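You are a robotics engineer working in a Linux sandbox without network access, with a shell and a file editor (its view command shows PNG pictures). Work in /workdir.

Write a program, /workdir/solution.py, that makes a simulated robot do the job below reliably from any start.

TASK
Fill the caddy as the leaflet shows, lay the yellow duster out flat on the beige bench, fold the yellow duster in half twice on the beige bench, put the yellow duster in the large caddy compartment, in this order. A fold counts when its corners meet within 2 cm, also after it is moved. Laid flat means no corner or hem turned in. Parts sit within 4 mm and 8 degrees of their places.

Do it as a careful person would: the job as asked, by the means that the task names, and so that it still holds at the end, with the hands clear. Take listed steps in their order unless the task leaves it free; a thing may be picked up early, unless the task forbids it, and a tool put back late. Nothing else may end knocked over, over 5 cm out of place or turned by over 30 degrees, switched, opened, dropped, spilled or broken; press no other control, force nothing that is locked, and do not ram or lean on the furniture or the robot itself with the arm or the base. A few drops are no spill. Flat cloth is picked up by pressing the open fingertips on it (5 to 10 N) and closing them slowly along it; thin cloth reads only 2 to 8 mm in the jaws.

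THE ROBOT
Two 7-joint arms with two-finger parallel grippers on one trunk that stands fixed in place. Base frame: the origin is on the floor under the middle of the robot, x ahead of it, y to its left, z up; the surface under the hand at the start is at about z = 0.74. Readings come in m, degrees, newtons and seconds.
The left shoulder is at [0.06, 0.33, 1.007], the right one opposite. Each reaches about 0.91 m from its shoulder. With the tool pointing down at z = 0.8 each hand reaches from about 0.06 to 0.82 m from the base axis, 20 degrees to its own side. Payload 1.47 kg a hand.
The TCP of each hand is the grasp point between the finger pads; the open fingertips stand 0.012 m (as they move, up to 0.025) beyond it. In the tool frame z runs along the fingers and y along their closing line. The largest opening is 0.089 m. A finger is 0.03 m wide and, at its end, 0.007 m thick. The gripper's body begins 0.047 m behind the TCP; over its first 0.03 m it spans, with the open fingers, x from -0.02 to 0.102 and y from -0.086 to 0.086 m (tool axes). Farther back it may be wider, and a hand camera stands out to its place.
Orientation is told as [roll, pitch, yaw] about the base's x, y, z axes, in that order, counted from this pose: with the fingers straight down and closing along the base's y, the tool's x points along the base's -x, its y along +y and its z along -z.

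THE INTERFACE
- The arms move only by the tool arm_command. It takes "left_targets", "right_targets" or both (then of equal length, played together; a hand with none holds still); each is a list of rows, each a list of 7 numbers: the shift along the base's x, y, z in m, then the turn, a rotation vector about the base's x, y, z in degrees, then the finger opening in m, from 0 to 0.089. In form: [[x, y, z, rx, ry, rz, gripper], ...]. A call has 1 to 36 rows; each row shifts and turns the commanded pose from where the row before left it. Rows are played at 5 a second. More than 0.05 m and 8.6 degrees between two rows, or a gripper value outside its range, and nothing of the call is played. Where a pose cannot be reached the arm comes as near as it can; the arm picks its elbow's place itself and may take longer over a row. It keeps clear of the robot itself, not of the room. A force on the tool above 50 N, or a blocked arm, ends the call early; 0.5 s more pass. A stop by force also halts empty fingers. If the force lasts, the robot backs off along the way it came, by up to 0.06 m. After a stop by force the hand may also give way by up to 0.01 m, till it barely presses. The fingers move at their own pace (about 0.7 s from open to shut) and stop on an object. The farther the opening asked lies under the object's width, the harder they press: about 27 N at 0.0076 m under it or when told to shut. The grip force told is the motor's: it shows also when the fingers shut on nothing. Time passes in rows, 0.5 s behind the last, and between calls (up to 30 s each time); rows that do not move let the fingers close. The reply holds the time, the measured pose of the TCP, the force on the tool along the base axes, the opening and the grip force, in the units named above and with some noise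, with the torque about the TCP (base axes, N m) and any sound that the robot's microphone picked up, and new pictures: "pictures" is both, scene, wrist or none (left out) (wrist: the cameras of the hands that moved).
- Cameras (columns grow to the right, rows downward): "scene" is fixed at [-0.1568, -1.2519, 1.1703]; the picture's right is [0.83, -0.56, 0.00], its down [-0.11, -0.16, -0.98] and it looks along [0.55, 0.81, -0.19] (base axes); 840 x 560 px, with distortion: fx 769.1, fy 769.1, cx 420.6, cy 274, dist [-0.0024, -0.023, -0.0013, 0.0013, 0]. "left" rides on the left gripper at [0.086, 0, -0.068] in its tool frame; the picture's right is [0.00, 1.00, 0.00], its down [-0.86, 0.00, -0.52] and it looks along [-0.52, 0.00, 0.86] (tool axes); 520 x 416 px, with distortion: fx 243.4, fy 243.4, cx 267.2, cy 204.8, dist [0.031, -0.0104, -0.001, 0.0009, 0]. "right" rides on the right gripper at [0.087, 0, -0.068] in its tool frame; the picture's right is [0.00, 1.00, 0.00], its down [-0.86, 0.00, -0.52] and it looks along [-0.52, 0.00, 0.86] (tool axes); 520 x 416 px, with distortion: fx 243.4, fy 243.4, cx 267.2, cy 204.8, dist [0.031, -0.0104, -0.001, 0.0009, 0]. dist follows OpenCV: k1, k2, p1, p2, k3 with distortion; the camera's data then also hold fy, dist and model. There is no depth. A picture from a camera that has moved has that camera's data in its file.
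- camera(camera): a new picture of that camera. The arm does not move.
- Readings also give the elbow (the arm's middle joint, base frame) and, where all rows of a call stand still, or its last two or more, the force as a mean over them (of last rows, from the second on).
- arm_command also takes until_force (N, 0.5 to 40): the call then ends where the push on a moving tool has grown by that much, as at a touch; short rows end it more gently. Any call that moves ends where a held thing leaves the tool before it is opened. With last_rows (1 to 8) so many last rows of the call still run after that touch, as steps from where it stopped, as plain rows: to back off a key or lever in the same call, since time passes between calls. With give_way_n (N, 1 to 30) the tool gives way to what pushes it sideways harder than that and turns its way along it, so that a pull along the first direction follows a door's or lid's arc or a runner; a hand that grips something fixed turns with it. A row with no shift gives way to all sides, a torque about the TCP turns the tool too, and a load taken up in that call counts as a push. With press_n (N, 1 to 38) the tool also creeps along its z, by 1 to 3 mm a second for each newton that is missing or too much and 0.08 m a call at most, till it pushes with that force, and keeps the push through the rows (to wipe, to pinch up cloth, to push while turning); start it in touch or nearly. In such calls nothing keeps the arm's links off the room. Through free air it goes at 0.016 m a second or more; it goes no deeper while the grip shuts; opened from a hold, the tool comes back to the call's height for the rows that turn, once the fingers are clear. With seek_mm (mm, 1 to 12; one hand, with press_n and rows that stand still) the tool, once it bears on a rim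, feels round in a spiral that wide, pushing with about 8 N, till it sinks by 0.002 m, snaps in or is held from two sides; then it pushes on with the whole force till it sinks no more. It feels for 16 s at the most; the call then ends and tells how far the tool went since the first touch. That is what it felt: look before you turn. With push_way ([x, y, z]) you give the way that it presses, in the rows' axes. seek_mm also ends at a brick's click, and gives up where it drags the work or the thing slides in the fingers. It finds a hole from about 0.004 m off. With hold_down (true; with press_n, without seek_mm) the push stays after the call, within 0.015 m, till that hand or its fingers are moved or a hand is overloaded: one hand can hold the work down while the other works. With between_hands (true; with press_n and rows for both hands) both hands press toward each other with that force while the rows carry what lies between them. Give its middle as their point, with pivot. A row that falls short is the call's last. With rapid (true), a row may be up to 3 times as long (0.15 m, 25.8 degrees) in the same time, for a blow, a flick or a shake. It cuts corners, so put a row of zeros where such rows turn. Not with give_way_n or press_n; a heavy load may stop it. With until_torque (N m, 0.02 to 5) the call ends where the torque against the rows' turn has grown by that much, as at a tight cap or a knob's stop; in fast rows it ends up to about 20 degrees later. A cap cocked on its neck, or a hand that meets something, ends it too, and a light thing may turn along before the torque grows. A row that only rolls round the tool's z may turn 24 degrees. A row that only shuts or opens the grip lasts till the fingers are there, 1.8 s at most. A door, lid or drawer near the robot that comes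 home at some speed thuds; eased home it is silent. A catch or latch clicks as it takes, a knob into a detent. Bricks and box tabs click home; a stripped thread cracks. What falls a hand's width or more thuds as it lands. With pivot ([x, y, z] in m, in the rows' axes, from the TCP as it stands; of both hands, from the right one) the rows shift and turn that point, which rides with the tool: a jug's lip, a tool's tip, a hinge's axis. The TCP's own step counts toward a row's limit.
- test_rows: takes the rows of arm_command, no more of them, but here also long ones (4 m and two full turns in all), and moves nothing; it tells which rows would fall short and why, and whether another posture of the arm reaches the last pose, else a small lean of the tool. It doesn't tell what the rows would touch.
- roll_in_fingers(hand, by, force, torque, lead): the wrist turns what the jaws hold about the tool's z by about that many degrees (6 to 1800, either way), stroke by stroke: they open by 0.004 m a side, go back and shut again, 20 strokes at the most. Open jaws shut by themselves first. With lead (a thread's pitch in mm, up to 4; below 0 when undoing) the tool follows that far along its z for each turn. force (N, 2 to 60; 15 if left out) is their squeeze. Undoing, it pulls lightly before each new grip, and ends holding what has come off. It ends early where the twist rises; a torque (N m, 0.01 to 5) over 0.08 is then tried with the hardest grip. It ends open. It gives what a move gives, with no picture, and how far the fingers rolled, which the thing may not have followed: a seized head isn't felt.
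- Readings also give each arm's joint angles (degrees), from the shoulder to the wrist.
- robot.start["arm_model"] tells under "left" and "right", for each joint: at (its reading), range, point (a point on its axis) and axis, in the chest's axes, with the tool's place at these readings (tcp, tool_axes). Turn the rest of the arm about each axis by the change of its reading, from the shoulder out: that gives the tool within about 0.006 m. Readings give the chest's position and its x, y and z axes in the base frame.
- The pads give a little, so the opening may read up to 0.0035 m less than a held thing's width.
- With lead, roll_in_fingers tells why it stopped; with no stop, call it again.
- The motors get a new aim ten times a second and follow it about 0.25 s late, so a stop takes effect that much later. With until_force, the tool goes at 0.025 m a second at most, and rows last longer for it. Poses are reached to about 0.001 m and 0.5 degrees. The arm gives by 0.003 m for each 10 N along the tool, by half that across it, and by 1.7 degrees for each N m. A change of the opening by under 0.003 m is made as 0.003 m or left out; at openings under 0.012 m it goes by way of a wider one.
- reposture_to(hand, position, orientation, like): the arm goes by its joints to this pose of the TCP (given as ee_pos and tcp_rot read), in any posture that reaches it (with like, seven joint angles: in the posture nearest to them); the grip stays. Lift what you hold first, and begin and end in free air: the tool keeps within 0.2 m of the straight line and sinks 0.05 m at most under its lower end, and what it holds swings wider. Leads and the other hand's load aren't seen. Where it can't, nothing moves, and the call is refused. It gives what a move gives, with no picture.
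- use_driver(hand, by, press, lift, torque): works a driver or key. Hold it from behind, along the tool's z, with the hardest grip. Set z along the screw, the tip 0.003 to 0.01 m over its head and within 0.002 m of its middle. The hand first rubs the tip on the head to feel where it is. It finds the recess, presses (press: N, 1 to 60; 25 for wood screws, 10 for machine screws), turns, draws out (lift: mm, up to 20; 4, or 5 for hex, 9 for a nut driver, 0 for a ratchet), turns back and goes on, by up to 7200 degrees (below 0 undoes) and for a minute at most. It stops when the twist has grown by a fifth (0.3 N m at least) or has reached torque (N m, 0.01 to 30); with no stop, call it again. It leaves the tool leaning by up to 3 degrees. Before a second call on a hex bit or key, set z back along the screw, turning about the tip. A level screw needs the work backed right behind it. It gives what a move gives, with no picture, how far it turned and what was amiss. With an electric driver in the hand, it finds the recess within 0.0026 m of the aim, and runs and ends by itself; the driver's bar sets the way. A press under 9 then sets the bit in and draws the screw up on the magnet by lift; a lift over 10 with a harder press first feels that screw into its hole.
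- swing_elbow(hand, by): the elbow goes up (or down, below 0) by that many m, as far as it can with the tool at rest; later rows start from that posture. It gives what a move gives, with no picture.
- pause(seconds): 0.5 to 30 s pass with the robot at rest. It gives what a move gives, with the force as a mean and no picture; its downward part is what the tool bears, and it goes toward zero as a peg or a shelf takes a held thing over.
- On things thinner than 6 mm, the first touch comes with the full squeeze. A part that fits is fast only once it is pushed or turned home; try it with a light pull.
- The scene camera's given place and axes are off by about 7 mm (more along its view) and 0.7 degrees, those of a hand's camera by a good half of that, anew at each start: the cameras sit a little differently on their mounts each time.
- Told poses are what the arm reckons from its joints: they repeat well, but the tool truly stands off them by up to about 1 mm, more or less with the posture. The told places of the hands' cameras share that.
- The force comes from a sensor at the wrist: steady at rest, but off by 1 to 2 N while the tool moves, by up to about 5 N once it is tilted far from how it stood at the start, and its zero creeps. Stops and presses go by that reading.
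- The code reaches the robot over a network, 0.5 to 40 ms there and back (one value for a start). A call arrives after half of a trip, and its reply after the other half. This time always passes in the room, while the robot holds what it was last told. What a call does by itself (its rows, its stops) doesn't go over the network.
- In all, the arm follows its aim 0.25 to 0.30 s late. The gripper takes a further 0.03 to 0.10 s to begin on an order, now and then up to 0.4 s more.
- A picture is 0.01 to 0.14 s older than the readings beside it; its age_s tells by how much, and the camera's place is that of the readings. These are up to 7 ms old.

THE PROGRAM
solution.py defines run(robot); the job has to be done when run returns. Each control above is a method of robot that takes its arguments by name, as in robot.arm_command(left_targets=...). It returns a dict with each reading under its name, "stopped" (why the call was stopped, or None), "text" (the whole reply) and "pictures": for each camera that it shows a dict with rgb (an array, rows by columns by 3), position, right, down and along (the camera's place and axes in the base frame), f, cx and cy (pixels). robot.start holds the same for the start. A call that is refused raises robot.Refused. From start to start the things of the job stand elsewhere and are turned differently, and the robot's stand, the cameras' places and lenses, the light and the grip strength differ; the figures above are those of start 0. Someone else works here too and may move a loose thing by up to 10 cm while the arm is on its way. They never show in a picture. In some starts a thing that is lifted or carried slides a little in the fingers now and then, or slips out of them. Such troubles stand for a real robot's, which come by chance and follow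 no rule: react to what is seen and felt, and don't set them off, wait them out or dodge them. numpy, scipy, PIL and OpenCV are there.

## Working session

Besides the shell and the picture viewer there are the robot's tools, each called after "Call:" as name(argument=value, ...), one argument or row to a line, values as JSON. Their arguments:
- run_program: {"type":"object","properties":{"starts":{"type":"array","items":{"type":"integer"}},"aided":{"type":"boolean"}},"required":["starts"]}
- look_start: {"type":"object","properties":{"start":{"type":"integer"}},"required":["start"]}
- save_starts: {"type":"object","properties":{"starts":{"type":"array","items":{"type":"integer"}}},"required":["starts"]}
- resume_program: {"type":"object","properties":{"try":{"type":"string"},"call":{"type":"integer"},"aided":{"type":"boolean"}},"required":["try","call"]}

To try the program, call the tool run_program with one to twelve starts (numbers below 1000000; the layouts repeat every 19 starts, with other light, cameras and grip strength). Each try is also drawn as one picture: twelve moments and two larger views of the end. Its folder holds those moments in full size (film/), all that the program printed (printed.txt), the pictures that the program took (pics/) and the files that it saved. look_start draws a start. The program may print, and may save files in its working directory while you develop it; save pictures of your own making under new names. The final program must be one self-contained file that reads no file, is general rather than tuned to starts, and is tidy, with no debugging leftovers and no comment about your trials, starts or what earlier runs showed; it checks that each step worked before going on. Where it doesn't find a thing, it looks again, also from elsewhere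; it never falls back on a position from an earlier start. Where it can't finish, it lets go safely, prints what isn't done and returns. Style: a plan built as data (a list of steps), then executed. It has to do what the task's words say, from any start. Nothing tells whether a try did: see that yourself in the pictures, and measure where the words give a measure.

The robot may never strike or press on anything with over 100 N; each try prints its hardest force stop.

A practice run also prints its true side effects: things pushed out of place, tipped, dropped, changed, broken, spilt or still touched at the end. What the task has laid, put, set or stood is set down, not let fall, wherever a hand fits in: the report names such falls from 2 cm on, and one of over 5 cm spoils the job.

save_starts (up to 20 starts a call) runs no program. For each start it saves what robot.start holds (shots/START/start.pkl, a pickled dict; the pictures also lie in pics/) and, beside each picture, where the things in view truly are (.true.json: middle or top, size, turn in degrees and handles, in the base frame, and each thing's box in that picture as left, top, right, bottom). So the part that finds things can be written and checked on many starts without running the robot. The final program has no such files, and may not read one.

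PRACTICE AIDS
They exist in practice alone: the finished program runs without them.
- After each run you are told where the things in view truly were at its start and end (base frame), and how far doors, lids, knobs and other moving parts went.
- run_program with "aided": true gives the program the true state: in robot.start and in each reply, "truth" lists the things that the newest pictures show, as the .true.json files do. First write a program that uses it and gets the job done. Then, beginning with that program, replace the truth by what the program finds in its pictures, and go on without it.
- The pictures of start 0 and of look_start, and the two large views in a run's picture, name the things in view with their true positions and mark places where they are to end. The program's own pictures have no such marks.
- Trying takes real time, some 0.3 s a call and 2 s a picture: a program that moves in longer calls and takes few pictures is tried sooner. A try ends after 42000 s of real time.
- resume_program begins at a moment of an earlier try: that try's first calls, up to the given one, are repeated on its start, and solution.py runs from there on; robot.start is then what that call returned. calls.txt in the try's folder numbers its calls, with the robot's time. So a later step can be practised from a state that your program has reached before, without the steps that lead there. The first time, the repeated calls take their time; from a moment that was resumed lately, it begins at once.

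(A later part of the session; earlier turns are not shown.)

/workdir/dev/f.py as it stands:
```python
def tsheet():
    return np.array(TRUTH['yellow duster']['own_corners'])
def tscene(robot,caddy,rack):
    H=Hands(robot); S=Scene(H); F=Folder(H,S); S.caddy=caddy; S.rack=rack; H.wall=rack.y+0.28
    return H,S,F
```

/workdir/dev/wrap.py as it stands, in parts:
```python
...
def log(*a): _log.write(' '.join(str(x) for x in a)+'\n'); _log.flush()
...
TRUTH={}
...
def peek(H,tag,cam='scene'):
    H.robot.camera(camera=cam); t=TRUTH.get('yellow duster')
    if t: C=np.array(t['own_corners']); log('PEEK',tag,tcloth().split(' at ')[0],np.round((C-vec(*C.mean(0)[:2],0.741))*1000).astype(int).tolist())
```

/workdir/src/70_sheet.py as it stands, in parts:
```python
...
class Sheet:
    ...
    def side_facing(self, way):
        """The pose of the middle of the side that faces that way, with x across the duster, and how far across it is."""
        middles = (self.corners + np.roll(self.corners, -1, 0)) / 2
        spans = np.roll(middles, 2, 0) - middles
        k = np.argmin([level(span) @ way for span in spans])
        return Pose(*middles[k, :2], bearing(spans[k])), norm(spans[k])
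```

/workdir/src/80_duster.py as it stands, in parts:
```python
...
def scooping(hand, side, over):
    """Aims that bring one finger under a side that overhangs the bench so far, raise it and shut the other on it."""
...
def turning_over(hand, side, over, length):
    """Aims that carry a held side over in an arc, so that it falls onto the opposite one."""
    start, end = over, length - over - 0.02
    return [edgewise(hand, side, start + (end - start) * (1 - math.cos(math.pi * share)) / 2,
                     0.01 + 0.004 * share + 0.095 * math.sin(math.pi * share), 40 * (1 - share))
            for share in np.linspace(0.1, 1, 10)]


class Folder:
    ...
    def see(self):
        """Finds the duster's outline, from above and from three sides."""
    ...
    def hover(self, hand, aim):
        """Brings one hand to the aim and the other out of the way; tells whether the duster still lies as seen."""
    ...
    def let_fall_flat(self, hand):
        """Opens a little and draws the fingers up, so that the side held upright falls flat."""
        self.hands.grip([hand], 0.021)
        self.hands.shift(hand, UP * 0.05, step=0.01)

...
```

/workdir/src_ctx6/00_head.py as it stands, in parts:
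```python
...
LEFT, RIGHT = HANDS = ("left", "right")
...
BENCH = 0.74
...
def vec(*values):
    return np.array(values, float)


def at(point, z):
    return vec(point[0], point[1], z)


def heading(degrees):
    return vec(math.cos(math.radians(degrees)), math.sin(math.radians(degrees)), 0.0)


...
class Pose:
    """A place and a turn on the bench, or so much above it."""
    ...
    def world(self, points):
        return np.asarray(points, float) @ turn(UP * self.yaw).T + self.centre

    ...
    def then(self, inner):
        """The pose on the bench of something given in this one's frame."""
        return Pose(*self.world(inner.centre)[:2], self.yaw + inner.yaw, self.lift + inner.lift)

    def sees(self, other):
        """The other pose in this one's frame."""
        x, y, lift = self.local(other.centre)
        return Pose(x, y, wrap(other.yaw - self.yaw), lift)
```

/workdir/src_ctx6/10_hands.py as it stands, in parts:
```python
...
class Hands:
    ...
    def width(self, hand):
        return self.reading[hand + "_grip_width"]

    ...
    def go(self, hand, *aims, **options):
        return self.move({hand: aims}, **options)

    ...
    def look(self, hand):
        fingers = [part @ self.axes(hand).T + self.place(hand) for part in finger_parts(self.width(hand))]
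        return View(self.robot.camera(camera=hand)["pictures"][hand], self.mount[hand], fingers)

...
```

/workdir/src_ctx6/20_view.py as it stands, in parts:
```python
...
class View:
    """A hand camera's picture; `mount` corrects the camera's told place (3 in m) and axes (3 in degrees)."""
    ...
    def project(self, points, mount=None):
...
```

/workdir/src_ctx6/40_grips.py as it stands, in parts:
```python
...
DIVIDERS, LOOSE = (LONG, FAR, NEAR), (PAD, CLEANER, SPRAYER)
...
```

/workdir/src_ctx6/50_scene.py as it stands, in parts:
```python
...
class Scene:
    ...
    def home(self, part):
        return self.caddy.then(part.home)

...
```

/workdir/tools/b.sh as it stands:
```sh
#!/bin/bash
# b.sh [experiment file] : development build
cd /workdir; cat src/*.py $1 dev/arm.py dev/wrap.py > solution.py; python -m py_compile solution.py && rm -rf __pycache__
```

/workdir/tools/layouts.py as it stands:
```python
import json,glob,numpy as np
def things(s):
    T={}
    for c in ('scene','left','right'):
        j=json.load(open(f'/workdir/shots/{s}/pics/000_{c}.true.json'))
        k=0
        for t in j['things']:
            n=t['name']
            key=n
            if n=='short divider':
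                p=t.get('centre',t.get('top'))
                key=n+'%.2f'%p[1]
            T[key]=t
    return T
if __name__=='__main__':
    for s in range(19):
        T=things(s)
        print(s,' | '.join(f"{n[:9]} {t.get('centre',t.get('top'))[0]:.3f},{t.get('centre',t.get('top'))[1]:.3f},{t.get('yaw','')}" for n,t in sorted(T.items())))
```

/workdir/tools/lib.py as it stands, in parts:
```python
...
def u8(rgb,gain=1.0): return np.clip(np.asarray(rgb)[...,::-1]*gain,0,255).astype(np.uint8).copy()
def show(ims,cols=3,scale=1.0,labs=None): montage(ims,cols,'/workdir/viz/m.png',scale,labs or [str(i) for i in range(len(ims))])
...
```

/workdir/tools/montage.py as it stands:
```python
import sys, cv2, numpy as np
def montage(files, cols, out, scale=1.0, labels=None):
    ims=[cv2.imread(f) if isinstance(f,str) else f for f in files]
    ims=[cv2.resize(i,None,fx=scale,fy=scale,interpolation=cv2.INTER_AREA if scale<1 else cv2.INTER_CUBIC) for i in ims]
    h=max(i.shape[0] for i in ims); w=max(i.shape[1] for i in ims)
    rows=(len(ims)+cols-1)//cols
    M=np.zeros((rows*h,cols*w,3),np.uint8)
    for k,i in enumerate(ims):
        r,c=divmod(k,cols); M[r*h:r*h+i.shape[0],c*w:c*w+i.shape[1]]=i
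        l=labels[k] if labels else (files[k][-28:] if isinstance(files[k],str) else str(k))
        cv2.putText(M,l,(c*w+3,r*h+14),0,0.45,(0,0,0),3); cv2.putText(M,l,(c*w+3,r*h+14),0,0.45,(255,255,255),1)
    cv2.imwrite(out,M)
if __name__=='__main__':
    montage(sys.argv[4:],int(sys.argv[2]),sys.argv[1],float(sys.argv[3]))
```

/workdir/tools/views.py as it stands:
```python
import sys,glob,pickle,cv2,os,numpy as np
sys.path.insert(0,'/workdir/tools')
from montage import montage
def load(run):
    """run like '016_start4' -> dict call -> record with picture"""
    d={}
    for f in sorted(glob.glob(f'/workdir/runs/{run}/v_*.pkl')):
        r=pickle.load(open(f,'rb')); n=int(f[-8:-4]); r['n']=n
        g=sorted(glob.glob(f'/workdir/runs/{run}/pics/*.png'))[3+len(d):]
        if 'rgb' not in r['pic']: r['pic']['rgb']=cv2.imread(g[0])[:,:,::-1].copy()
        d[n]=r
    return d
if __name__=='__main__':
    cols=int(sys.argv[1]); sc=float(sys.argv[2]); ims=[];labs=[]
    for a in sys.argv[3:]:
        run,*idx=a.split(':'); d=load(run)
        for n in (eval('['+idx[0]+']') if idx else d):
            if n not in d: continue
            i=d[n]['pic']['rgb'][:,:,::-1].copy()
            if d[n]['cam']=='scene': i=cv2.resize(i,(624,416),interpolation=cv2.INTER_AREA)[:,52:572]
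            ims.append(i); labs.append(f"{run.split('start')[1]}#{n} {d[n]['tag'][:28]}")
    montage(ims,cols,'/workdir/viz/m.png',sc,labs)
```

Call:
run_program(
  starts=[0,1,5,8,13,17],
  aided=true,
)

```text
start 0: the program ran to its end; ended at 373 s after 206 calls; force stops 0; side effects: none; picture: runs/052_start0/film.png
truly, at the start (base frame, m): caddy middle [0.663, 0.255, 0.765], turned -90.0 degrees; long divider middle [0.494, 0.26, 0.765], turned -90.0 degrees; short divider middle [0.529, 0.326, 0.765], turned -90.0 degrees; short divider middle [0.529, 0.194, 0.765], turned -90.0 degrees; glass spray bottle middle [0.418, 0.305, 0.816], turned 104.0 degrees; cream cleaner bottle middle [0.545, 0.462, 0.811], turned -123.0 degrees; pink sponge middle [0.414, 0.114, 0.77], turned 27.0 degrees; yellow duster middle [0.604, -0.171, 0.756], its own corners [[0.657, -0.091, 0.742], [0.719, -0.166, 0.741], [0.494, -0.203, 0.741], [0.604, -0.07, 0.745]], 33% lying open; beige bench top [0.68, -0.43, 0.74], turned -90.0 degrees; large caddy compartment top [0.663, 0.309, 0.743], turned -90.0 degrees
truly, at the end (base frame, m): caddy middle [0.663, 0.255, 0.765], turned -90.0 degrees; long divider middle [0.494, 0.26, 0.765], turned -90.0 degrees; short divider middle [0.529, 0.326, 0.765], turned -90.0 degrees; short divider middle [0.529, 0.194, 0.765], turned -90.0 degrees; glass spray bottle middle [0.418, 0.305, 0.816], turned 104.0 degrees; cream cleaner bottle middle [0.545, 0.462, 0.811], turned -123.0 degrees; pink sponge middle [0.414, 0.114, 0.77], turned 27.0 degrees; yellow duster middle [0.584, -0.098, 0.744], its own corners [[0.658, -0.025, 0.741], [0.566, -0.119, 0.746], [0.657, -0.021, 0.744], [0.655, -0.024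, 0.743]], 27% lying open; beige bench top [0.68, -0.43, 0.74], turned -90.0 degrees; large caddy compartment top [0.663, 0.309, 0.743], turned -90.0 degrees; edge brush middle [0.67, -0.19, 0.433], turned -90.0 degrees; edge brush middle [0.67, -0.252, 0.433], turned -90.0 degrees; thumb nut middle [0.644, -0.116, 0.425], turned -90.0 degrees; thumb nut middle [0.7, -0.116, 0.425], turned -90.0 degrees; thumb nut middle [0.644, -0.06, 0.425], turned -90.0 degrees; thumb nut middle [0.7, -0.06, 0.425], turned -90.0 degrees

start 1: the program ran to its end; ended at 331 s after 184 calls; force stops 0; side effects: none; picture: runs/052_start1/film.png
truly, at the start (base frame, m): caddy middle [0.52, 0.41, 0.765], turned -90.0 degrees; long divider middle [0.344, 0.41, 0.765], turned -90.0 degrees; short divider middle [0.379, 0.476, 0.765], turned -90.0 degrees; short divider middle [0.379, 0.344, 0.765], turned -90.0 degrees; glass spray bottle middle [0.267, 0.348, 0.816], turned -33.0 degrees; cream cleaner bottle middle [0.355, 0.6, 0.811], turned -24.0 degrees; pink sponge middle [0.293, 0.475, 0.77], turned -78.0 degrees; yellow duster middle [0.482, -0.068, 0.754], its own corners [[0.515, 0.018, 0.741], [0.594, -0.031, 0.745], [0.425, -0.22, 0.741], [0.361, 0.004, 0.741]], 40% lying open; beige bench top [0.53, -0.28, 0.74], turned -90.0 degrees; large caddy compartment top [0.52, 0.464, 0.743], turned -90.0 degrees; leaflet middle [0.734, 0.41, 0.873], turned -90.0 degrees
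truly, at the end (base frame, m): caddy middle [0.52, 0.41, 0.765], turned -90.0 degrees; long divider middle [0.344, 0.41, 0.765], turned -90.0 degrees; short divider middle [0.379, 0.476, 0.765], turned -90.0 degrees; short divider middle [0.379, 0.344, 0.765], turned -90.0 degrees; glass spray bottle middle [0.267, 0.348, 0.816], turned -33.0 degrees; pink sponge middle [0.293, 0.475, 0.77], turned -78.0 degrees; yellow duster middle [0.434, 0.022, 0.745], its own corners [[0.503, 0.095, 0.741], [0.454, 0.003, 0.752], [0.516, 0.092, 0.744], [0.497, 0.096, 0.743]], 27% lying open; beige bench top [0.53, -0.28, 0.74], turned -90.0 degrees; large caddy compartment top [0.52, 0.464, 0.743], turned -90.0 degrees; leaflet middle [0.734, 0.41, 0.873], turned -90.0 degrees

start 5: the program ran to its end; ended at 470 s after 257 calls; force stops 0; side effects: none; picture: runs/052_start5/film.png
truly, at the start (base frame, m): caddy middle [0.708, 0.44, 0.765], turned -89.0 degrees; long divider middle [0.544, 0.41, 0.765], turned -90.0 degrees; short divider middle [0.579, 0.476, 0.765], turned -90.0 degrees; short divider middle [0.579, 0.344, 0.765], turned -90.0 degrees; glass spray bottle middle [0.477, 0.217, 0.816], turned 55.0 degrees; cream cleaner bottle middle [0.463, 0.535, 0.811], turned -171.0 degrees; pink sponge middle [0.485, 0.324, 0.77], turned -73.0 degrees; yellow duster middle [0.657, -0.018, 0.756], its own corners [[0.739, 0.042, 0.741], [0.768, -0.059, 0.741], [0.52, -0.044, 0.741], [0.643, 0.101, 0.741]], 40% lying open; beige bench top [0.73, -0.28, 0.74], turned -90.0 degrees; large caddy compartment top [0.708, 0.494, 0.743], turned -89.0 degrees
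truly, at the end (base frame, m): caddy middle [0.708, 0.44, 0.765], turned -89.0 degrees; long divider middle [0.544, 0.41, 0.765], turned -90.0 degrees; short divider middle [0.579, 0.476, 0.765], turned -90.0 degrees; short divider middle [0.579, 0.344, 0.765], turned -90.0 degrees; glass spray bottle middle [0.477, 0.217, 0.816], turned 55.0 degrees; cream cleaner bottle middle [0.463, 0.535, 0.811], turned -171.0 degrees; pink sponge middle [0.485, 0.324, 0.77], turned -73.0 degrees; yellow duster middle [0.639, -0.016, 0.745], its own corners [[0.711, 0.058, 0.741], [0.661, -0.031, 0.746], [0.711, 0.059, 0.745], [0.705, 0.061, 0.742]], 27% lying open; beige bench top [0.73, -0.28, 0.74], turned -90.0 degrees; large caddy compartment top [0.708, 0.494, 0.743], turned -89.0 degrees

start 8: the program ran to its end; ended at 484 s after 275 calls; force stops 0; side effects: none; picture: runs/052_start8/film.png
truly, at the start (base frame, m): caddy middle [0.72, 0.41, 0.765], turned -90.0 degrees; long divider middle [0.544, 0.41, 0.765], turned -90.0 degrees; short divider middle [0.579, 0.476, 0.765], turned -90.0 degrees; short divider middle [0.579, 0.344, 0.765], turned -90.0 degrees; glass spray bottle middle [0.494, 0.25, 0.816], turned 73.0 degrees; cream cleaner bottle middle [0.464, 0.323, 0.811], turned 174.0 degrees; pink sponge middle [0.468, 0.408, 0.77], turned -100.0 degrees; yellow duster middle [0.698, 0.001, 0.756], its own corners [[0.752, 0.065, 0.741], [0.795, -0.027, 0.741], [0.556, -0.037, 0.741], [0.717, 0.089, 0.741]], 32% lying open; beige bench top [0.73, -0.28, 0.74], turned -90.0 degrees; large caddy compartment top [0.72, 0.464, 0.743], turned -90.0 degrees
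truly, at the end (base frame, m): caddy middle [0.72, 0.41, 0.765], turned -90.0 degrees; long divider middle [0.544, 0.41, 0.765], turned -90.0 degrees; short divider middle [0.579, 0.476, 0.765], turned -90.0 degrees; short divider middle [0.579, 0.344, 0.765], turned -90.0 degrees; glass spray bottle middle [0.494, 0.25, 0.816], turned 73.0 degrees; cream cleaner bottle middle [0.464, 0.323, 0.811], turned 174.0 degrees; pink sponge middle [0.468, 0.408, 0.77], turned -100.0 degrees; yellow duster middle [0.633, -0.014, 0.744], its own corners [[0.705, 0.06, 0.741], [0.705, 0.062, 0.743], [0.704, 0.061, 0.744], [0.627, -0.029, 0.745]], 27% lying open; beige bench top [0.73, -0.28, 0.74], turned -90.0 degrees; large caddy compartment top [0.72, 0.464, 0.743], turned -90.0 degrees

start 13: the program ran to its end; ended at 378 s after 215 calls; force stops 0; side effects: none; picture: runs/052_start13/film.png
truly, at the start (base frame, m): caddy middle [0.57, 0.46, 0.765], turned -90.0 degrees; long divider middle [0.394, 0.46, 0.765], turned -90.0 degrees; short divider middle [0.429, 0.526, 0.765], turned -90.0 degrees; short divider middle [0.429, 0.394, 0.765], turned -90.0 degrees; glass spray bottle middle [0.332, 0.344, 0.816], turned 164.0 degrees; cream cleaner bottle middle [0.338, 0.617, 0.811], turned -140.0 degrees; pink sponge middle [0.333, 0.425, 0.77], turned 161.0 degrees; yellow duster middle [0.463, 0.045, 0.755], its own corners [[0.538, 0.106, 0.746], [0.581, 0.005, 0.741], [0.338, 0.015, 0.741], [0.434, 0.155, 0.741]], 39% lying open; beige bench top [0.58, -0.23, 0.74], turned -90.0 degrees; large caddy compartment top [0.57, 0.514, 0.743], turned -90.0 degrees; leaflet middle [0.79, 0.447, 0.873], turned -90.0 degrees
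truly, at the end (base frame, m): caddy middle [0.57, 0.46, 0.765], turned -90.0 degrees; long divider middle [0.394, 0.46, 0.765], turned -90.0 degrees; short divider middle [0.429, 0.394, 0.765], turned -90.0 degrees; glass spray bottle middle [0.332, 0.344, 0.816], turned 164.0 degrees; cream cleaner bottle middle [0.338, 0.617, 0.811], turned -140.0 degrees; pink sponge middle [0.333, 0.425, 0.77], turned 161.0 degrees; yellow duster middle [0.499, 0.031, 0.745], its own corners [[0.559, 0.072, 0.741], [0.548, 0.106, 0.763], [0.571, 0.105, 0.741], [0.552, 0.112, 0.741]], 27% lying open; beige bench top [0.58, -0.23, 0.74], turned -90.0 degrees; large caddy compartment top [0.57, 0.514, 0.743], turned -90.0 degrees

start 17: the program ran to its end; ended at 366 s after 206 calls; force stops 0; side effects: none; picture: runs/052_start17/film.png
truly, at the start (base frame, m): caddy middle [0.513, 0.381, 0.765], turned -91.0 degrees; long divider middle [0.344, 0.36, 0.765], turned -90.0 degrees; short divider middle [0.379, 0.426, 0.765], turned -90.0 degrees; short divider middle [0.379, 0.294, 0.765], turned -90.0 degrees; glass spray bottle middle [0.29, 0.2, 0.816], turned 93.0 degrees; cream cleaner bottle middle [0.282, 0.455, 0.811], turned 11.0 degrees; pink sponge middle [0.294, 0.306, 0.77], turned -90.0 degrees; yellow duster middle [0.421, -0.046, 0.754], its own corners [[0.487, 0.004, 0.741], [0.531, -0.067, 0.748], [0.316, -0.07, 0.741], [0.348, 0.083, 0.741]], 41% lying open; beige bench top [0.53, -0.33, 0.74], turned -90.0 degrees; large caddy compartment top [0.514, 0.435, 0.743], turned -91.0 degrees; leaflet middle [0.736, 0.365, 0.873], turned -90.0 degrees
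truly, at the end (base frame, m): caddy middle [0.513, 0.381, 0.765], turned -91.0 degrees; long divider middle [0.344, 0.36, 0.765], turned -90.0 degrees; short divider middle [0.379, 0.294, 0.765], turned -90.0 degrees; glass spray bottle middle [0.29, 0.2, 0.816], turned 93.0 degrees; cream cleaner bottle middle [0.282, 0.455, 0.811], turned 11.0 degrees; pink sponge middle [0.294, 0.306, 0.77], turned -90.0 degrees; yellow duster middle [0.436, -0.021, 0.744], its own corners [[0.51, 0.053, 0.741], [0.428, -0.05, 0.745], [0.513, 0.051, 0.743], [0.504, 0.054, 0.742]], 27% lying open; beige bench top [0.53, -0.33, 0.74], turned -90.0 degrees; large caddy compartment top [0.514, 0.435, 0.743], turned -91.0 degrees
```

```bash
cd /workdir && for s in 0 1 5 8 13 17; do echo == $s; grep -E '^(SEE|PAIR|PINCH|LOST|IRON|PRINT|MOVED|PEEK (pre|qua))' runs/052_start$s/log.txt | sed -E 's/\[array.*//; s/ at \[[^]]*\]//; s/\. / /g; s/\.\]/]/g; s/, /,/g; s/ +/ /g' | cut -c1-150; done
```

```text
== 0
SEE 0.317 True 0.0345 [271 228 146 120] [17 9 7 3] [23 69 38 24] open 0.33 top 0.788 gaps [97,228,173,57,198,150] z [1,0,0,4]
PAIR [0.07 0.14 9 ] 0.152 49 (0,0) c3:3 c2:23
PINCH [0.0031,0.0024] 
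SEE 0.747 True 0.0237 [254 243 239 308] [1 6 7 1] [ 8 5 30 15] open 0.74 top 0.774 gaps [302,193,269,205,344,351] z [0,1,2,5]
PAIR [ 0.81 0.6 25 ] 0.201 87 (0,0) c0:3 c1:3
PINCH [0.0027,0.0027] 
SEE 1.028 True 0.0036 [306 307 301 299] [2 2 2 3] [4 4 4 4] open 0.99 top 0.749 gaps [305,307,297,298,429,424] z [0,1,0,8]
IRON left 0 0 c3:3
SEE 1.037 True 0.0031 [304 306 306 303] [1 2 2 3] [3 3 3 3] open 0.99 top 0.746 gaps [305,305,301,304,431,428] z [0,1,0,5]
PINCH [0.0027,0.0031] 
SEE 0.52 True 0.0036 [150 308 153 304] [2 2 2 2] [2 3 3 4] open 0.53 top 0.749 gaps [305,6,299,5,302,302] z [0,0,4,4]
SEE 0.518 True 0.0047 [308 152 304 150] [4 3 3 5] [5 3 4 3] open 0.53 top 0.749 gaps [305,6,300,5,303,302] z [0,-1,3,4]
SEE 0.258 True 0.0031 [150 153 152 151] [6 2 3 4] [2 3 2 3] open 0.27 top 0.765 gaps [132,134,4,5,6,130] z [0,5,3,1]
PEEK quartered open 0.27 top 0.765 gaps [132,134,4,5,6,130] [[25,21,0],[-68,-72,5],[23,26,3],[21,23,1]]
IRON left 0 0 c2:1
IRON right 0 0 c1:111
PEEK pressed open 0.27 top 0.764 gaps [132,134,4,4,5,130] [[24,22,0],[-68,-72,5],[23,26,3],[21,23,2]]
== 1
SEE 0.378 True 0.0419 [256 70 233 222] [ 2 14 15 5] [11 4 32 47] open 0.4 top 0.792 gaps [93,254,233,155,254,236] z [0,4,0,0]
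PAIR [ 0.63 0.54 17 ] 0.153 108 (0,0) c3:3 c2:4
PINCH [0.0028,0.0032] 
SEE 0.938 True 0.0071 [309 257 297 301] [2 4 2 1] [4 4 9 9] open 0.91 top 0.759 gaps [300,303,262,288,421,394] z [0,4,7,0]
PAIR [ 0.78 0.63 25 ] 0.197 87 (0,0) c0:3 c1:2
PINCH [0.0032,0.0028] 
SEE 1.039 True 0.0037 [306 303 308 303] [2 2 2 1] [4 2 3 5] open 0.99 top 0.746 gaps [304,305,302,305,433,426] z [0,0,0,0]
PINCH [0.0036,0.0043] 
SEE 0.525 True 0.003 [153 307 153 306] [1 1 2 2] [3 3 4 4] open 0.51 top 0.746 gaps [304,4,301,5,306,299] z [0,0,2,2]
SEE 0.526 True 0.0033 [307 152 309 153] [5 2 2 5] [3 3 4 3] open 0.53 top 0.746 gaps [305,5,302,6,308,299] z [0,0,2,2]
SEE 0.255 True 0.0041 [147 151 152 154] [10 3 3 13] [3 2 5 5] open 0.26 top 0.766 gaps [106,109,19,6,14,103] z [0,11,3,2]
PEEK quartered open 0.26 top 0.766 gaps [106,109,19,6,14,103] [[10,24,0],[-39,-69,11],[23,20,3],[4,24,2]]
IRON left 0 180 c1:80
IRON left 0 0 c2:4
PEEK pressed open 0.27 top 0.766 gaps [105,109,19,6,14,103] [[10,23,0],[-39,-68,11],[23,20,3],[4,24,2]]
== 5
SEE 0.385 True 0.0267 [128 241 190 219] [6 6 2 7] [14 26 17 20] open 0.4 top 0.792 gaps [105,248,190,113,235,203] z [0,0,0,0]
PAIR [0.65 0.25 9 ] 0.155 52 (0,0) c3:4 c2:12
PINCH [0.0011,0.0028] 
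SEE 0.385 True 0.0272 [135 253 198 196] [6 5 4 6] [15 32 19 16] open 0.39 top 0.794 gaps [117,252,211,103,247,205] z [0,0,8,1]
PAIR [ 0.58 0.13 17 ] 0.136 61 (0,0) c3:4 c2:3
PINCH [0.0028,0.0059] 
SEE 0.738 True 0.0235 [252 219 312 257] [ 1 13 4 2] [ 7 18 26 3] open 0.71 top 0.769 gaps [228,237,177,236,296,324] z [4,3,15,7]
PAIR [ 0.64 0.69 25 ] 0.176 107 (0,0) c0:34 c1:1
PINCH [0.0017,0.0036] 
LOST
SEE 0.69 True 0.0198 [283 248 195 283] [1 1 2 1] [18 17 17 24] open 0.68 top 0.767 gaps [230,275,290,125,286,335] z [25,0,8,0]
PAIR [ 0.35 0.59 25 ] 0.19 79 (0,0) c3:3 c2:4
PINCH [0.0064,0.0025] 
SEE 0.952 True 0.0067 [303 306 258 306] [1 3 3 1] [3 6 8 4] open 0.93 top 0.761 gaps [303,302,292,227,426,364] z [0,2,9,16]
PAIR [ 0.78 0.86 25 ] 0.197 77 (0,0) c0:4 c1:3
PINCH [0.0031,0.0025] 
SEE 1.036 True 0.0027 [302 306 306 304] [2 1 0 1] [3 2 2 3] open 1.0 top 0.751 gaps [305,304,298,307,430,428] z [0,0,5,0]
PINCH [0.0031,0.0031] 
SEE 0.523 True 0.0027 [151 310 153 305] [1 1 2 1] [3 3 3 3] open 0.52 top 0.753 gaps [304,4,298,8,304,298] z [0,2,5,1]
SEE 0.525 True 0.0035 [309 152 308 151] [3 1 2 3] [3 4 3 4] open 0.51 top 0.752 gaps [305,3,299,7,305,299] z [0,2,5,2]
SEE 0.263 True 0.0035 [151 153 154 155] [4 2 2 3] [2 2 4 4] open 0.27 top 0.764 gaps [103,105,7,7,5,104] z [0,6,5,1]
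PEEK quartered open 0.27 top 0.764 gaps [103,105,7,7,5,104] [[14,21,0],[-36,-69,6],[14,23,5],[8,25,1]]
IRON left 0 0 c2:2
IRON right 0 0 c1:82
PEEK pressed open 0.27 top 0.763 gaps [102,103,7,7,4,102] [[14,21,0],[-36,-68,5],[14,22,4],[8,24,1]]
== 8
SEE 0.305 True 0.0299 [199 126 244 140] [2 3 4 6] [29 13 14 47] open 0.32 top 0.792 gaps [102,239,204,42,221,140] z [0,0,0,0]
PAIR [0.05 0.42 9 ] 0.158 40 (0,0) c3:5 c2:1
PINCH [0.0045,0.0026] 
SEE 0.853 True 0.0056 [304 235 306 266] [2 2 3 3] [4 2 6 3] open 0.84 top 0.768 gaps [236,304,203,291,390,345] z [0,3,3,27]
PAIR [ 0.63 0.67 25 ] 0.202 175 (180,0) c1:2 c2:4
PINCH [0.0026,0.0026] 
SEE 1.028 True 0.0066 [301 300 307 304] [6 2 2 1] [8 3 3 2] open 1.0 top 0.761 gaps [306,299,301,299,431,420] z [0,0,0,20]
IRON left 0 0 c3:12
SEE 1.03 True 0.0044 [301 299 308 306] [5 3 3 3] [6 4 4 2] open 1.0 top 0.757 gaps [305,299,301,304,430,425] z [0,0,0,16]
PAIR [ 0.71 0.47 25 ] 0.205 90 (0,0) c0:4 c3:3
PINCH [0.0026,0.0029] 
SEE 1.031 True 0.0034 [302 302 306 305] [2 2 2 1] [3 4 3 3] open 1.0 top 0.749 gaps [307,302,307,299,429,430] z [0,1,0,0]
PINCH [0.0029,0.0032] 
SEE 0.517 True 0.0028 [151 307 153 301] [1 5 4 2] [3 3 2 3] open 0.51 top 0.748 gaps [4,299,3,300,299,300] z [0,3,2,0]
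SEE 0.516 True 0.0036 [308 153 299 151] [5 3 3 6] [4 2 4 3] open 0.52 top 0.747 gaps [4,299,4,299,299,300] z [0,3,-2,-5]
SEE 0.515 True 0.0033 [308 152 299 151] [5 4 4 6] [3 2 3 3] open 0.52 top 0.747 gaps [4,298,3,299,298,299] z [0,3,-1,-3]
SEE 0.517 True 0.0026 [307 152 302 151] [5 3 3 4] [3 2 3 2] open 0.51 top 0.747 gaps [4,299,2,300,299,300] z [0,3,0,-1]
SEE 0.257 True 0.0034 [150 150 153 152] [3 3 3 3] [3 1 4 3] open 0.27 top 0.77 gaps [3,2,118,118,3,120] z [0,2,3,4]
PEEK quartered open 0.27 top 0.77 gaps [3,2,118,118,3,120] [[19,22,0],[20,24,2],[18,22,3],[-58,-68,4]]
IRON left 0 0 c2:0
IRON right 0 0 c3:100
PEEK pressed open 0.27 top 0.77 gaps [3,2,118,118,3,120] [[20,22,0],[20,24,2],[19,22,3],[-58,-68,4]]
== 13
SEE 0.358 True 0.025 [109 216 199 226] [11 16 3 5] [25 23 20 18] open 0.39 top 0.799 gaps [110,243,170,115,220,210] z [5,0,0,0]
PAIR [0.56 0.3 9 ] 0.16 59 (0,0) c3:2 c2:36
PINCH [0.0033,0.0022] 
SEE 1.02 True 0.0057 [299 302 304 304] [2 5 9 1] [5 6 7 4] open 1.0 top 0.757 gaps [303,296,293,302,426,418] z [0,0,9,16]
IRON right 0 0 c2:5
IRON left 0 0 c3:5
SEE 1.031 True 0.0049 [300 305 308 302] [1 5 7 2] [3 5 3 3] open 1.0 top 0.75 gaps [301,298,301,306,428,425] z [0,0,8,9]
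PAIR [ 0.77 0.64 25 ] 0.203 82 (0,0) c0:2 c1:2
PINCH [0.0022,0.0022] 
SEE 1.039 True 0.0037 [305 303 308 304] [2 2 2 1] [5 2 3 3] open 0.99 top 0.746 gaps [304,305,301,307,430,431] z [0,1,0,0]
PINCH [0.003,0.0033] 
SEE 0.523 True 0.0033 [151 309 154 304] [1 1 1 1] [5 4 3 4] open 0.52 top 0.747 gaps [303,39,300,41,305,304] z [0,0,0,0]
SEE 0.52 True 0.0061 [307 153 305 151] [3 2 2 5] [4 3 4 8] open 0.52 top 0.747 gaps [304,39,300,40,306,304] z [0,-2,-5,0]
SEE 0.253 True 0.0087 [146 146 154 157] [8 8 5 9] [4 9 9 6] open 0.26 top 0.768 gaps [38,30,22,41,35,31] z [0,27,1,0]
PEEK quartered open 0.26 top 0.768 gaps [38,30,22,41,35,31] [[-1,-25,0],[-2,2,27],[12,7,1],[-8,15,0]]
IRON left 0 0 c2:7
IRON left 0 180 c0:109
PEEK pressed open 0.27 top 0.765 gaps [42,32,20,41,35,23] [[1,-27,0],[-10,7,22],[13,6,0],[-6,13,0]]
== 17
SEE 0.385 True 0.0307 [196 115 231 218] [ 7 16 10 2] [13 25 39 26] open 0.41 top 0.791 gaps [84,215,156,160,186,237] z [0,7,0,0]
PAIR [ 0.61 0.23 17 ] 0.136 76 (0,0) c3:2 c2:53
PINCH [0.0023,0.0023] 
SEE 0.888 True 0.0119 [308 302 306 222] [1 2 2 2] [ 2 15 12 3] open 0.87 top 0.762 gaps [219,302,295,306,404,389] z [0,1,0,0]
PAIR [ 0.72 0.66 17 ] 0.154 88 (0,0) c0:3 c1:3
PINCH [0.0023,0.0023] 
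SEE 1.039 True 0.0036 [305 304 306 304] [2 3 2 1] [3 1 3 5] open 0.99 top 0.749 gaps [304,306,302,307,434,428] z [0,6,0,0]
IRON right 0 0 c1:1
SEE 1.044 True 0.0043 [306 307 305 304] [2 2 2 1] [3 1 4 5] open 1.0 top 0.747 gaps [307,307,301,306,434,429] z [0,2,0,0]
PINCH [0.0032,0.0032] 
SEE 0.526 True 0.0027 [153 310 152 306] [1 1 1 1] [2 3 2 4] open 0.52 top 0.748 gaps [304,3,301,6,306,299] z [0,0,2,2]
SEE 0.526 True 0.0036 [309 153 307 152] [4 2 2 4] [2 3 4 3] open 0.52 top 0.747 gaps [306,2,301,6,307,300] z [0,-2,-1,2]
SEE 0.262 True 0.0035 [150 153 154 153] [4 1 2 5] [3 3 3 4] open 0.27 top 0.764 gaps [130,131,8,5,4,128] z [0,4,2,1]
PEEK quartered open 0.27 top 0.764 gaps [130,131,8,5,4,128] [[21,26,0],[-60,-76,4],[24,24,2],[16,27,1]]
IRON left 0 0 c0:2
IRON left 0 180 c1:97
PEEK pressed open 0.27 top 0.764 gaps [132,132,10,6,4,129] [[21,26,0],[-61,-77,4],[24,24,2],[15,27,1]]
```

```bash
cd /workdir && grep -E 'camera' runs/052_start0/log.txt | tail -14 | cut -c1-60 | tr '\n' ';'; python - <<'E'
exec(open('/workdir/tools/lib.py').read())
ims=[];labs=[]
for run in ('052_start0','052_start1','052_start17'):
    d=load(run); ns=[n for n,r in d.items() if r['tag'].startswith(('take_side','quarter')) or 'see<quarter' in r['tag']]
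    ns=[n for n in ns if d[n]['cam']!='scene'][:4]
    for n in ns: ims.append(u8(d[n]['pic']['rgb'],1.1)); labs.append(f"{run[9:]}#{n} {d[n]['tag'][:20]}")
show(ims,4,0.8,labs)
E
```

```text
  #158 camera left look_from<see<bring_to_edge;  #161 camera left look_from<see<bring_to_edge;  #162 camera scene peek<take_side<quarter;  #166 camera left unmoved<hover<take_side;  #169 camera left take_side<quarter;  #171 camera left quarter;  #178 camera left look_from<see<quarter;  #181 camera left look_from<see<quarter;  #184 camera left look_from<see<quarter;  #187 camera left look_from<see<quarter;  #188 camera scene peek<quarter;  #192 camera left unmoved<hover<iron;  #201 camera right unmoved<hover<iron;  #206 camera scene peek<quarter;
```

View /workdir/viz/m.png

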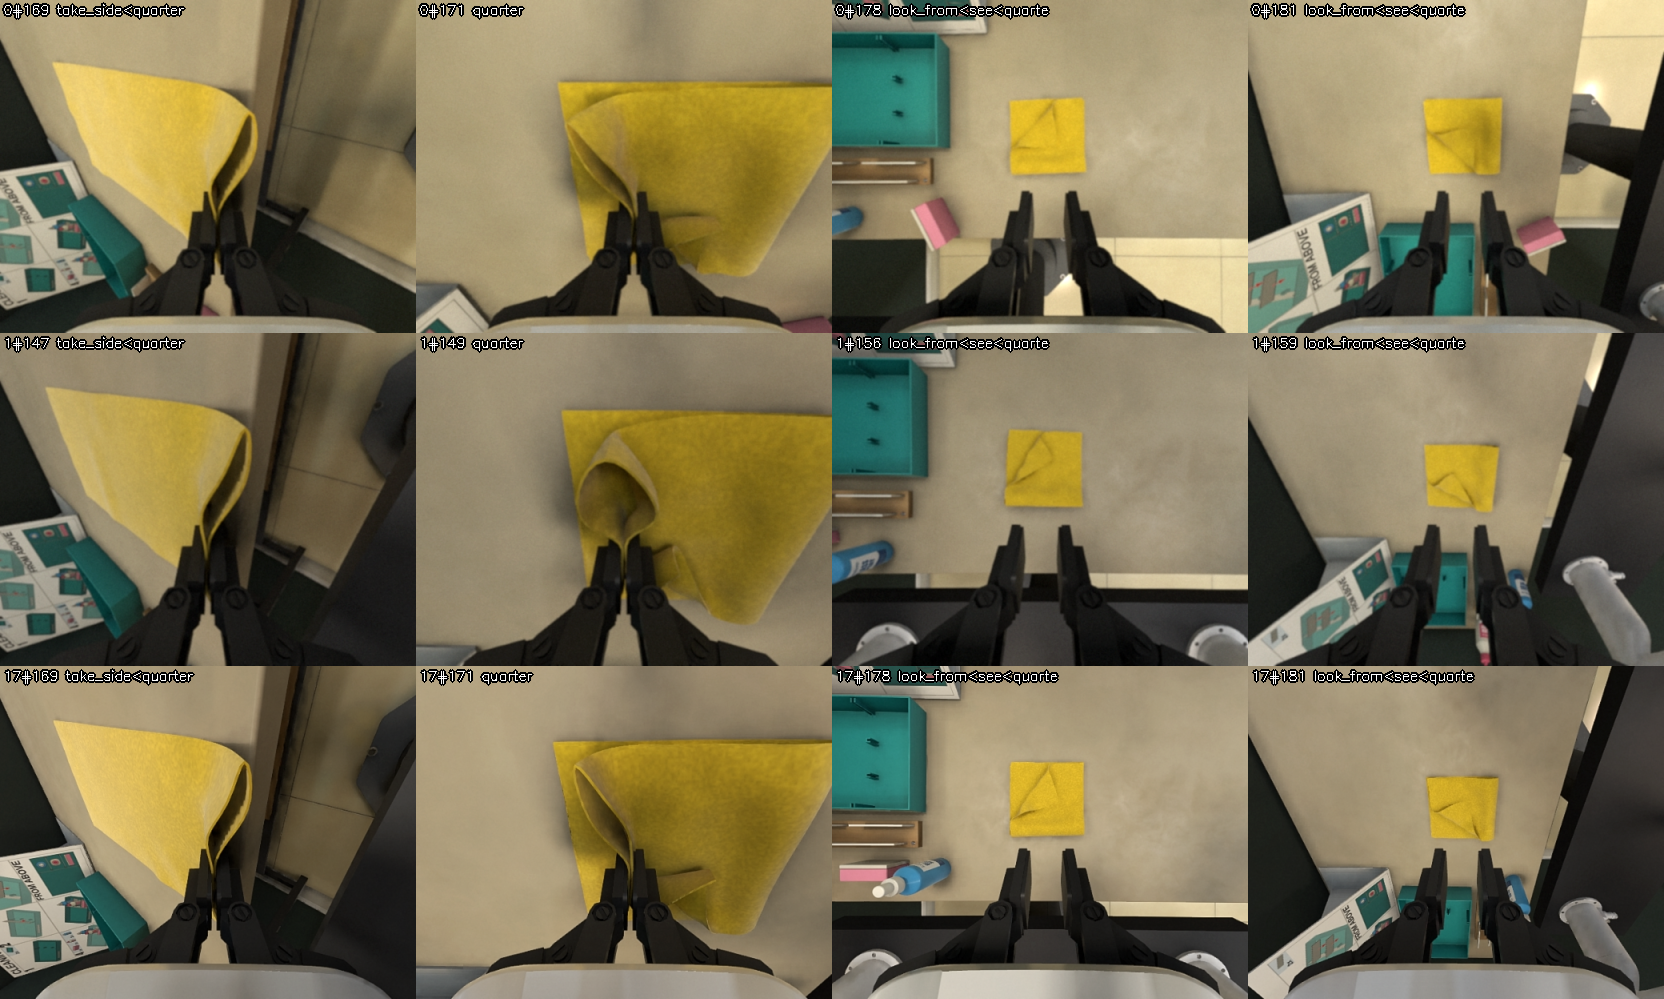

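```bash
cd /workdir && grep -nE 'peek|SIDE|TAKE|LAID|QUARTER|SLIDE' runs/052_start17/log.txt | cut -c1-150; grep -E '#(16[0-9]) ' runs/052_start17/log.txt | cut -c1-120; cat > dev/r.py <<'E'
OFF=0.032
def run(robot):
    H,S,F=tscene(robot,Pose(0.513,0.381,-1),Pose(0.3615,0.36,0)); F.unmoved=lambda h:True
    for q in LOOSE: S.where[q]=S.home(q)
    peek(H,'start'); F.centre=at(TRUTH['yellow duster']['centre'],BENCH)
    F.see(); side,length=F.sheet.side_facing(heading(180)); over=S.edge-side.x; log('SIDE',side,length,over)
    g=side.then(Pose(0,OFF,0)); hand=LEFT
    scoop,shut=scooping(hand,g,over); F.hover(hand,scoop[0])
    H.go(hand,*scoop[1:3],step=0.02); H.go(hand,*scoop[3:],*shut,step=0.008); log('TAKE',H.width(hand))
    T=turning_over(hand,g,over,length)
    H.go(hand,*T[:5],step=0.015); H.look(hand); peek(H,'top'); H.go(hand,*T[5:],step=0.015); H.look(hand); peek(H,'laid')
    F.let_fall_flat(hand); F.centre=side.world((0.75*length,0,BENCH))
    crease,span=F.see().side_facing(heading(180)); log('QUARTER',side.sees(crease),round(span,4),round(length,4)); peek(H,'quartered')
E
tools/b.sh "dev/f.py dev/r.py"
```

```text
127:  #114 camera scene peek
156:  #139 camera scene peek<halve
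158:SIDE (451.0,-314.3,90.43) 0.3078 -0.2212
159:SLIDE left (449.9,-160.4,90.43) (358.7,-20.0,0.00) -179.5695997503144
183:SIDE (204.5,-23.9,0.54) 0.3079 0.0253
184:  #162 camera scene peek<take_side<quarter
192:TAKE left 0.0028 28.0
195:LAID 0.0028
214:QUARTER (154.5,-0.9,-0.04) 0.1522 0.3079
215:  #188 camera scene peek<quarter
236:  #206 camera scene peek<quarter
  #160 301s/367 wait<look_from<see l:[0.2639 0.0218 1.0718] [ -0.2  0. -24.7] F[0.2 0.3 0.1] T[-0.03 0.02 0.01] w0.0888 
  #161 camera left look_from<see<bring_to_edge
  #162 camera scene peek<take_side<quarter
  #163 302s/369 travel<park<hover r:[ 0.3898 -0.5303 1.0567] [ 0.  0. 179.9] F[ 0.1 -0.2 -0.4] T[0.04 0.02 0.02] w0.02 j
  #164 306s/371 travel<hover<take_side l:[ 0.2252 -0.024  0.8629] [-30.  0.2 90.5] F[-0.8 -0.4 -0.5] T[ 0.05 -0.15 0.04]
  #165 307s/371 grip<hover<take_side l:[ 0.2255 -0.0239 0.8631] [-30.  0.2 90.5] F[-0.9 -0.5 -0.4] T[ 0.05 -0.16 0.05] w
  #166 camera left unmoved<hover<take_side
  #167 309s/374 take_side<quarter l:[ 0.2486 -0.023  0.7428] [-30.  0.  90.5] F[-0.3 -0.3 0. ] T[ 0.04 -0.06 0.04] w0.08
  #168 313s/384 take_side<quarter l:[ 0.2178 -0.0235 0.7712] [-40.  0.1 90.6] F[-0.8 -0.5 0.4] T[ 0.05 -0.17 0.07] w0.00
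  #169 camera left take_side<quarter
```

Call:
resume_program(
  try="052_start17",
  call=161,
  aided=true,
)

```text
start 17: the program ran to its end; ended at 365 s after 42 calls; force stops 0; side effects: none; picture: runs/053_start17/film.png
truly, at the start (base frame, m): caddy middle [0.513, 0.381, 0.765], turned -91.0 degrees; long divider middle [0.344, 0.36, 0.765], turned -90.0 degrees; short divider middle [0.379, 0.426, 0.765], turned -90.0 degrees; short divider middle [0.379, 0.294, 0.765], turned -90.0 degrees; glass spray bottle middle [0.29, 0.2, 0.816], turned 93.0 degrees; cream cleaner bottle middle [0.282, 0.455, 0.811], turned 11.0 degrees; pink sponge middle [0.294, 0.306, 0.77], turned -90.0 degrees; yellow duster middle [0.421, -0.046, 0.754], its own corners [[0.487, 0.004, 0.741], [0.531, -0.067, 0.748], [0.316, -0.07, 0.741], [0.348, 0.083, 0.741]], 41% lying open; beige bench top [0.53, -0.33, 0.74], turned -90.0 degrees; large caddy compartment top [0.514, 0.435, 0.743], turned -91.0 degrees; leaflet middle [0.736, 0.365, 0.873], turned -90.0 degrees
truly, at the end (base frame, m): caddy middle [0.513, 0.381, 0.765], turned -91.0 degrees; long divider middle [0.344, 0.36, 0.765], turned -90.0 degrees; short divider middle [0.379, 0.426, 0.765], turned -90.0 degrees; short divider middle [0.379, 0.294, 0.765], turned -90.0 degrees; glass spray bottle middle [0.29, 0.2, 0.816], turned 93.0 degrees; pink sponge middle [0.294, 0.306, 0.77], turned -90.0 degrees; yellow duster middle [0.436, -0.012, 0.745], its own corners [[0.493, 0.066, 0.741], [0.504, 0.056, 0.752], [0.512, 0.055, 0.742], [0.488, 0.067, 0.743]], 26% lying open; beige bench top [0.53, -0.33, 0.74], turned -90.0 degrees
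```

```bash
cd /workdir && grep -E '^(PEEK|SEE|SIDE|TAKE|QUA|PRINT)' runs/053_start17/log.txt | cut -c1-200; python tools/views.py 5 0.7 053_start17:18,19,21,22,30
```

```text
PEEK start open 0.52 top 0.747 gaps [306, 2, 301, 6, 307, 300] [[155, 1, 0], [-151, -3, -2], [-152, -1, -1], [149, 2, 2]]
SEE 0.461 True 0.0038 [291. 139. 292. 143.] [8. 9. 9. 9.] [2. 2. 3. 4.] open 0.52 top 0.747 gaps [306, 2, 301, 6, 307, 300] at [0.356 0.053] z [0, -2, -1, 2]
SIDE (210.6,-24.0,0.27) 0.2919146052990014 0.01936363977273503
TAKE 0.0028
PEEK top open 0.34 top 0.876 gaps [222, 16, 212, 5, 217, 216] [[89, 3, 0], [-93, -7, 126], [-81, -1, 135], [84, 4, 2]]
PEEK laid open 0.24 top 0.794 gaps [72, 28, 52, 6, 55, 68] [[21, 13, 0], [-27, -25, 38], [-10, -3, 43], [15, 14, 1]]
SEE 0.225 True 0.0037 [141. 135. 141. 150.] [6. 7. 6. 7.] [2. 3. 3. 3.] open 0.26 top 0.763 gaps [18, 13, 27, 5, 22, 21] at [0.499 0.061] z [0, 11, 1, 2]
QUARTER (157.7,3.0,4.06) 0.1406 0.2919
PEEK quartered open 0.26 top 0.763 gaps [18, 13, 27, 5, 22, 21] [[-6, 5, 0], [5, -5, 11], [13, -6, 1], [-11, 6, 2]]
```

```bash
cd /workdir && M=$(grep MOUNT runs/052_start17/log.txt | cut -d' ' -f2-); sed -i "s/    for q in LOOSE: S.where\[q\]=S.home(q)/    H.mount[LEFT]=np.array($M)\n&/" dev/r.py; tools/b.sh "dev/f.py dev/r.py"
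```

```text
(no output)
```

Call:
resume_program(
  try="052_start17",
  call=161,
  aided=true,
)

```text
start 17: the program ran to its end; ended at 363 s after 42 calls; force stops 0; side effects: none; picture: runs/054_start17/film.png
truly, at the start (base frame, m): caddy middle [0.513, 0.381, 0.765], turned -91.0 degrees; long divider middle [0.344, 0.36, 0.765], turned -90.0 degrees; short divider middle [0.379, 0.426, 0.765], turned -90.0 degrees; short divider middle [0.379, 0.294, 0.765], turned -90.0 degrees; glass spray bottle middle [0.29, 0.2, 0.816], turned 93.0 degrees; cream cleaner bottle middle [0.282, 0.455, 0.811], turned 11.0 degrees; pink sponge middle [0.294, 0.306, 0.77], turned -90.0 degrees; yellow duster middle [0.421, -0.046, 0.754], its own corners [[0.487, 0.004, 0.741], [0.531, -0.067, 0.748], [0.316, -0.07, 0.741], [0.348, 0.083, 0.741]], 41% lying open; beige bench top [0.53, -0.33, 0.74], turned -90.0 degrees; large caddy compartment top [0.514, 0.435, 0.743], turned -91.0 degrees; leaflet middle [0.736, 0.365, 0.873], turned -90.0 degrees
truly, at the end (base frame, m): caddy middle [0.513, 0.381, 0.765], turned -91.0 degrees; long divider middle [0.344, 0.36, 0.765], turned -90.0 degrees; short divider middle [0.379, 0.426, 0.765], turned -90.0 degrees; short divider middle [0.379, 0.294, 0.765], turned -90.0 degrees; glass spray bottle middle [0.29, 0.2, 0.816], turned 93.0 degrees; pink sponge middle [0.294, 0.306, 0.77], turned -90.0 degrees; yellow duster middle [0.437, -0.015, 0.745], its own corners [[0.5, 0.059, 0.741], [0.507, 0.058, 0.751], [0.513, 0.056, 0.744], [0.495, 0.06, 0.743]], 26% lying open; beige bench top [0.53, -0.33, 0.74], turned -90.0 degrees
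```

```bash
cd /workdir && grep -E '^(PEEK|SEE|SIDE|TAKE|QUA|PRINT)' runs/054_start17/log.txt | cut -c1-200; python - <<'E'
exec(open('/workdir/tools/lib.py').read())
d=load('054_start17'); ims=[]
ns=list(d)
for n in ns[5:10]:
    r=d[n]; im=u8(r['pic']['rgb'],1.1)
    if r['cam']=='scene':
        v=View(r['pic'],np.zeros(6),[]); cx,cy=v.project(vec(0.4,0,0.79)).astype(int); im=cv2.resize(im[cy-80:cy+80,cx-100:cx+100],(520,416),interpolation=cv2.INTER_CUBIC)
    ims.append(im)
show(ims,5,0.7)
E
```

```text
PEEK start open 0.52 top 0.747 gaps [306, 2, 301, 6, 307, 300] [[155, 1, 0], [-151, -3, -2], [-152, -1, -1], [149, 2, 2]]
SEE 0.525 True 0.0033 [309. 152. 307. 152.] [4. 2. 2. 6.] [2. 3. 4. 2.] open 0.52 top 0.747 gaps [306, 2, 301, 6, 307, 300] at [0.356 0.053] z [0, -2, -1, 2]
SIDE (204.2,-24.0,0.50) 0.3081948212659801 0.025799047009357562
TAKE 0.0028
PEEK top open 0.34 top 0.873 gaps [223, 21, 210, 5, 215, 217] [[90, 4, 0], [-95, -10, 123], [-80, 1, 132], [85, 5, 2]]
PEEK laid open 0.25 top 0.783 gaps [60, 10, 50, 6, 55, 54] [[21, 5, 0], [-23, -8, 38], [-14, -4, 41], [15, 6, 2]]
SEE 0.255 True 0.0045 [146. 152. 150. 153.] [ 9.  3.  4. 12.] [2. 2. 5. 5.] open 0.26 top 0.763 gaps [12, 9, 18, 5, 14, 15] at [0.504 0.058] z [0, 10, 3, 2]
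QUARTER (160.1,1.3,1.55) 0.1483 0.3082
PEEK quartered open 0.26 top 0.763 gaps [12, 9, 18, 5, 14, 15] [[-4, 1, 0], [3, 0, 10], [9, -2, 3], [-9, 2, 2]]
```

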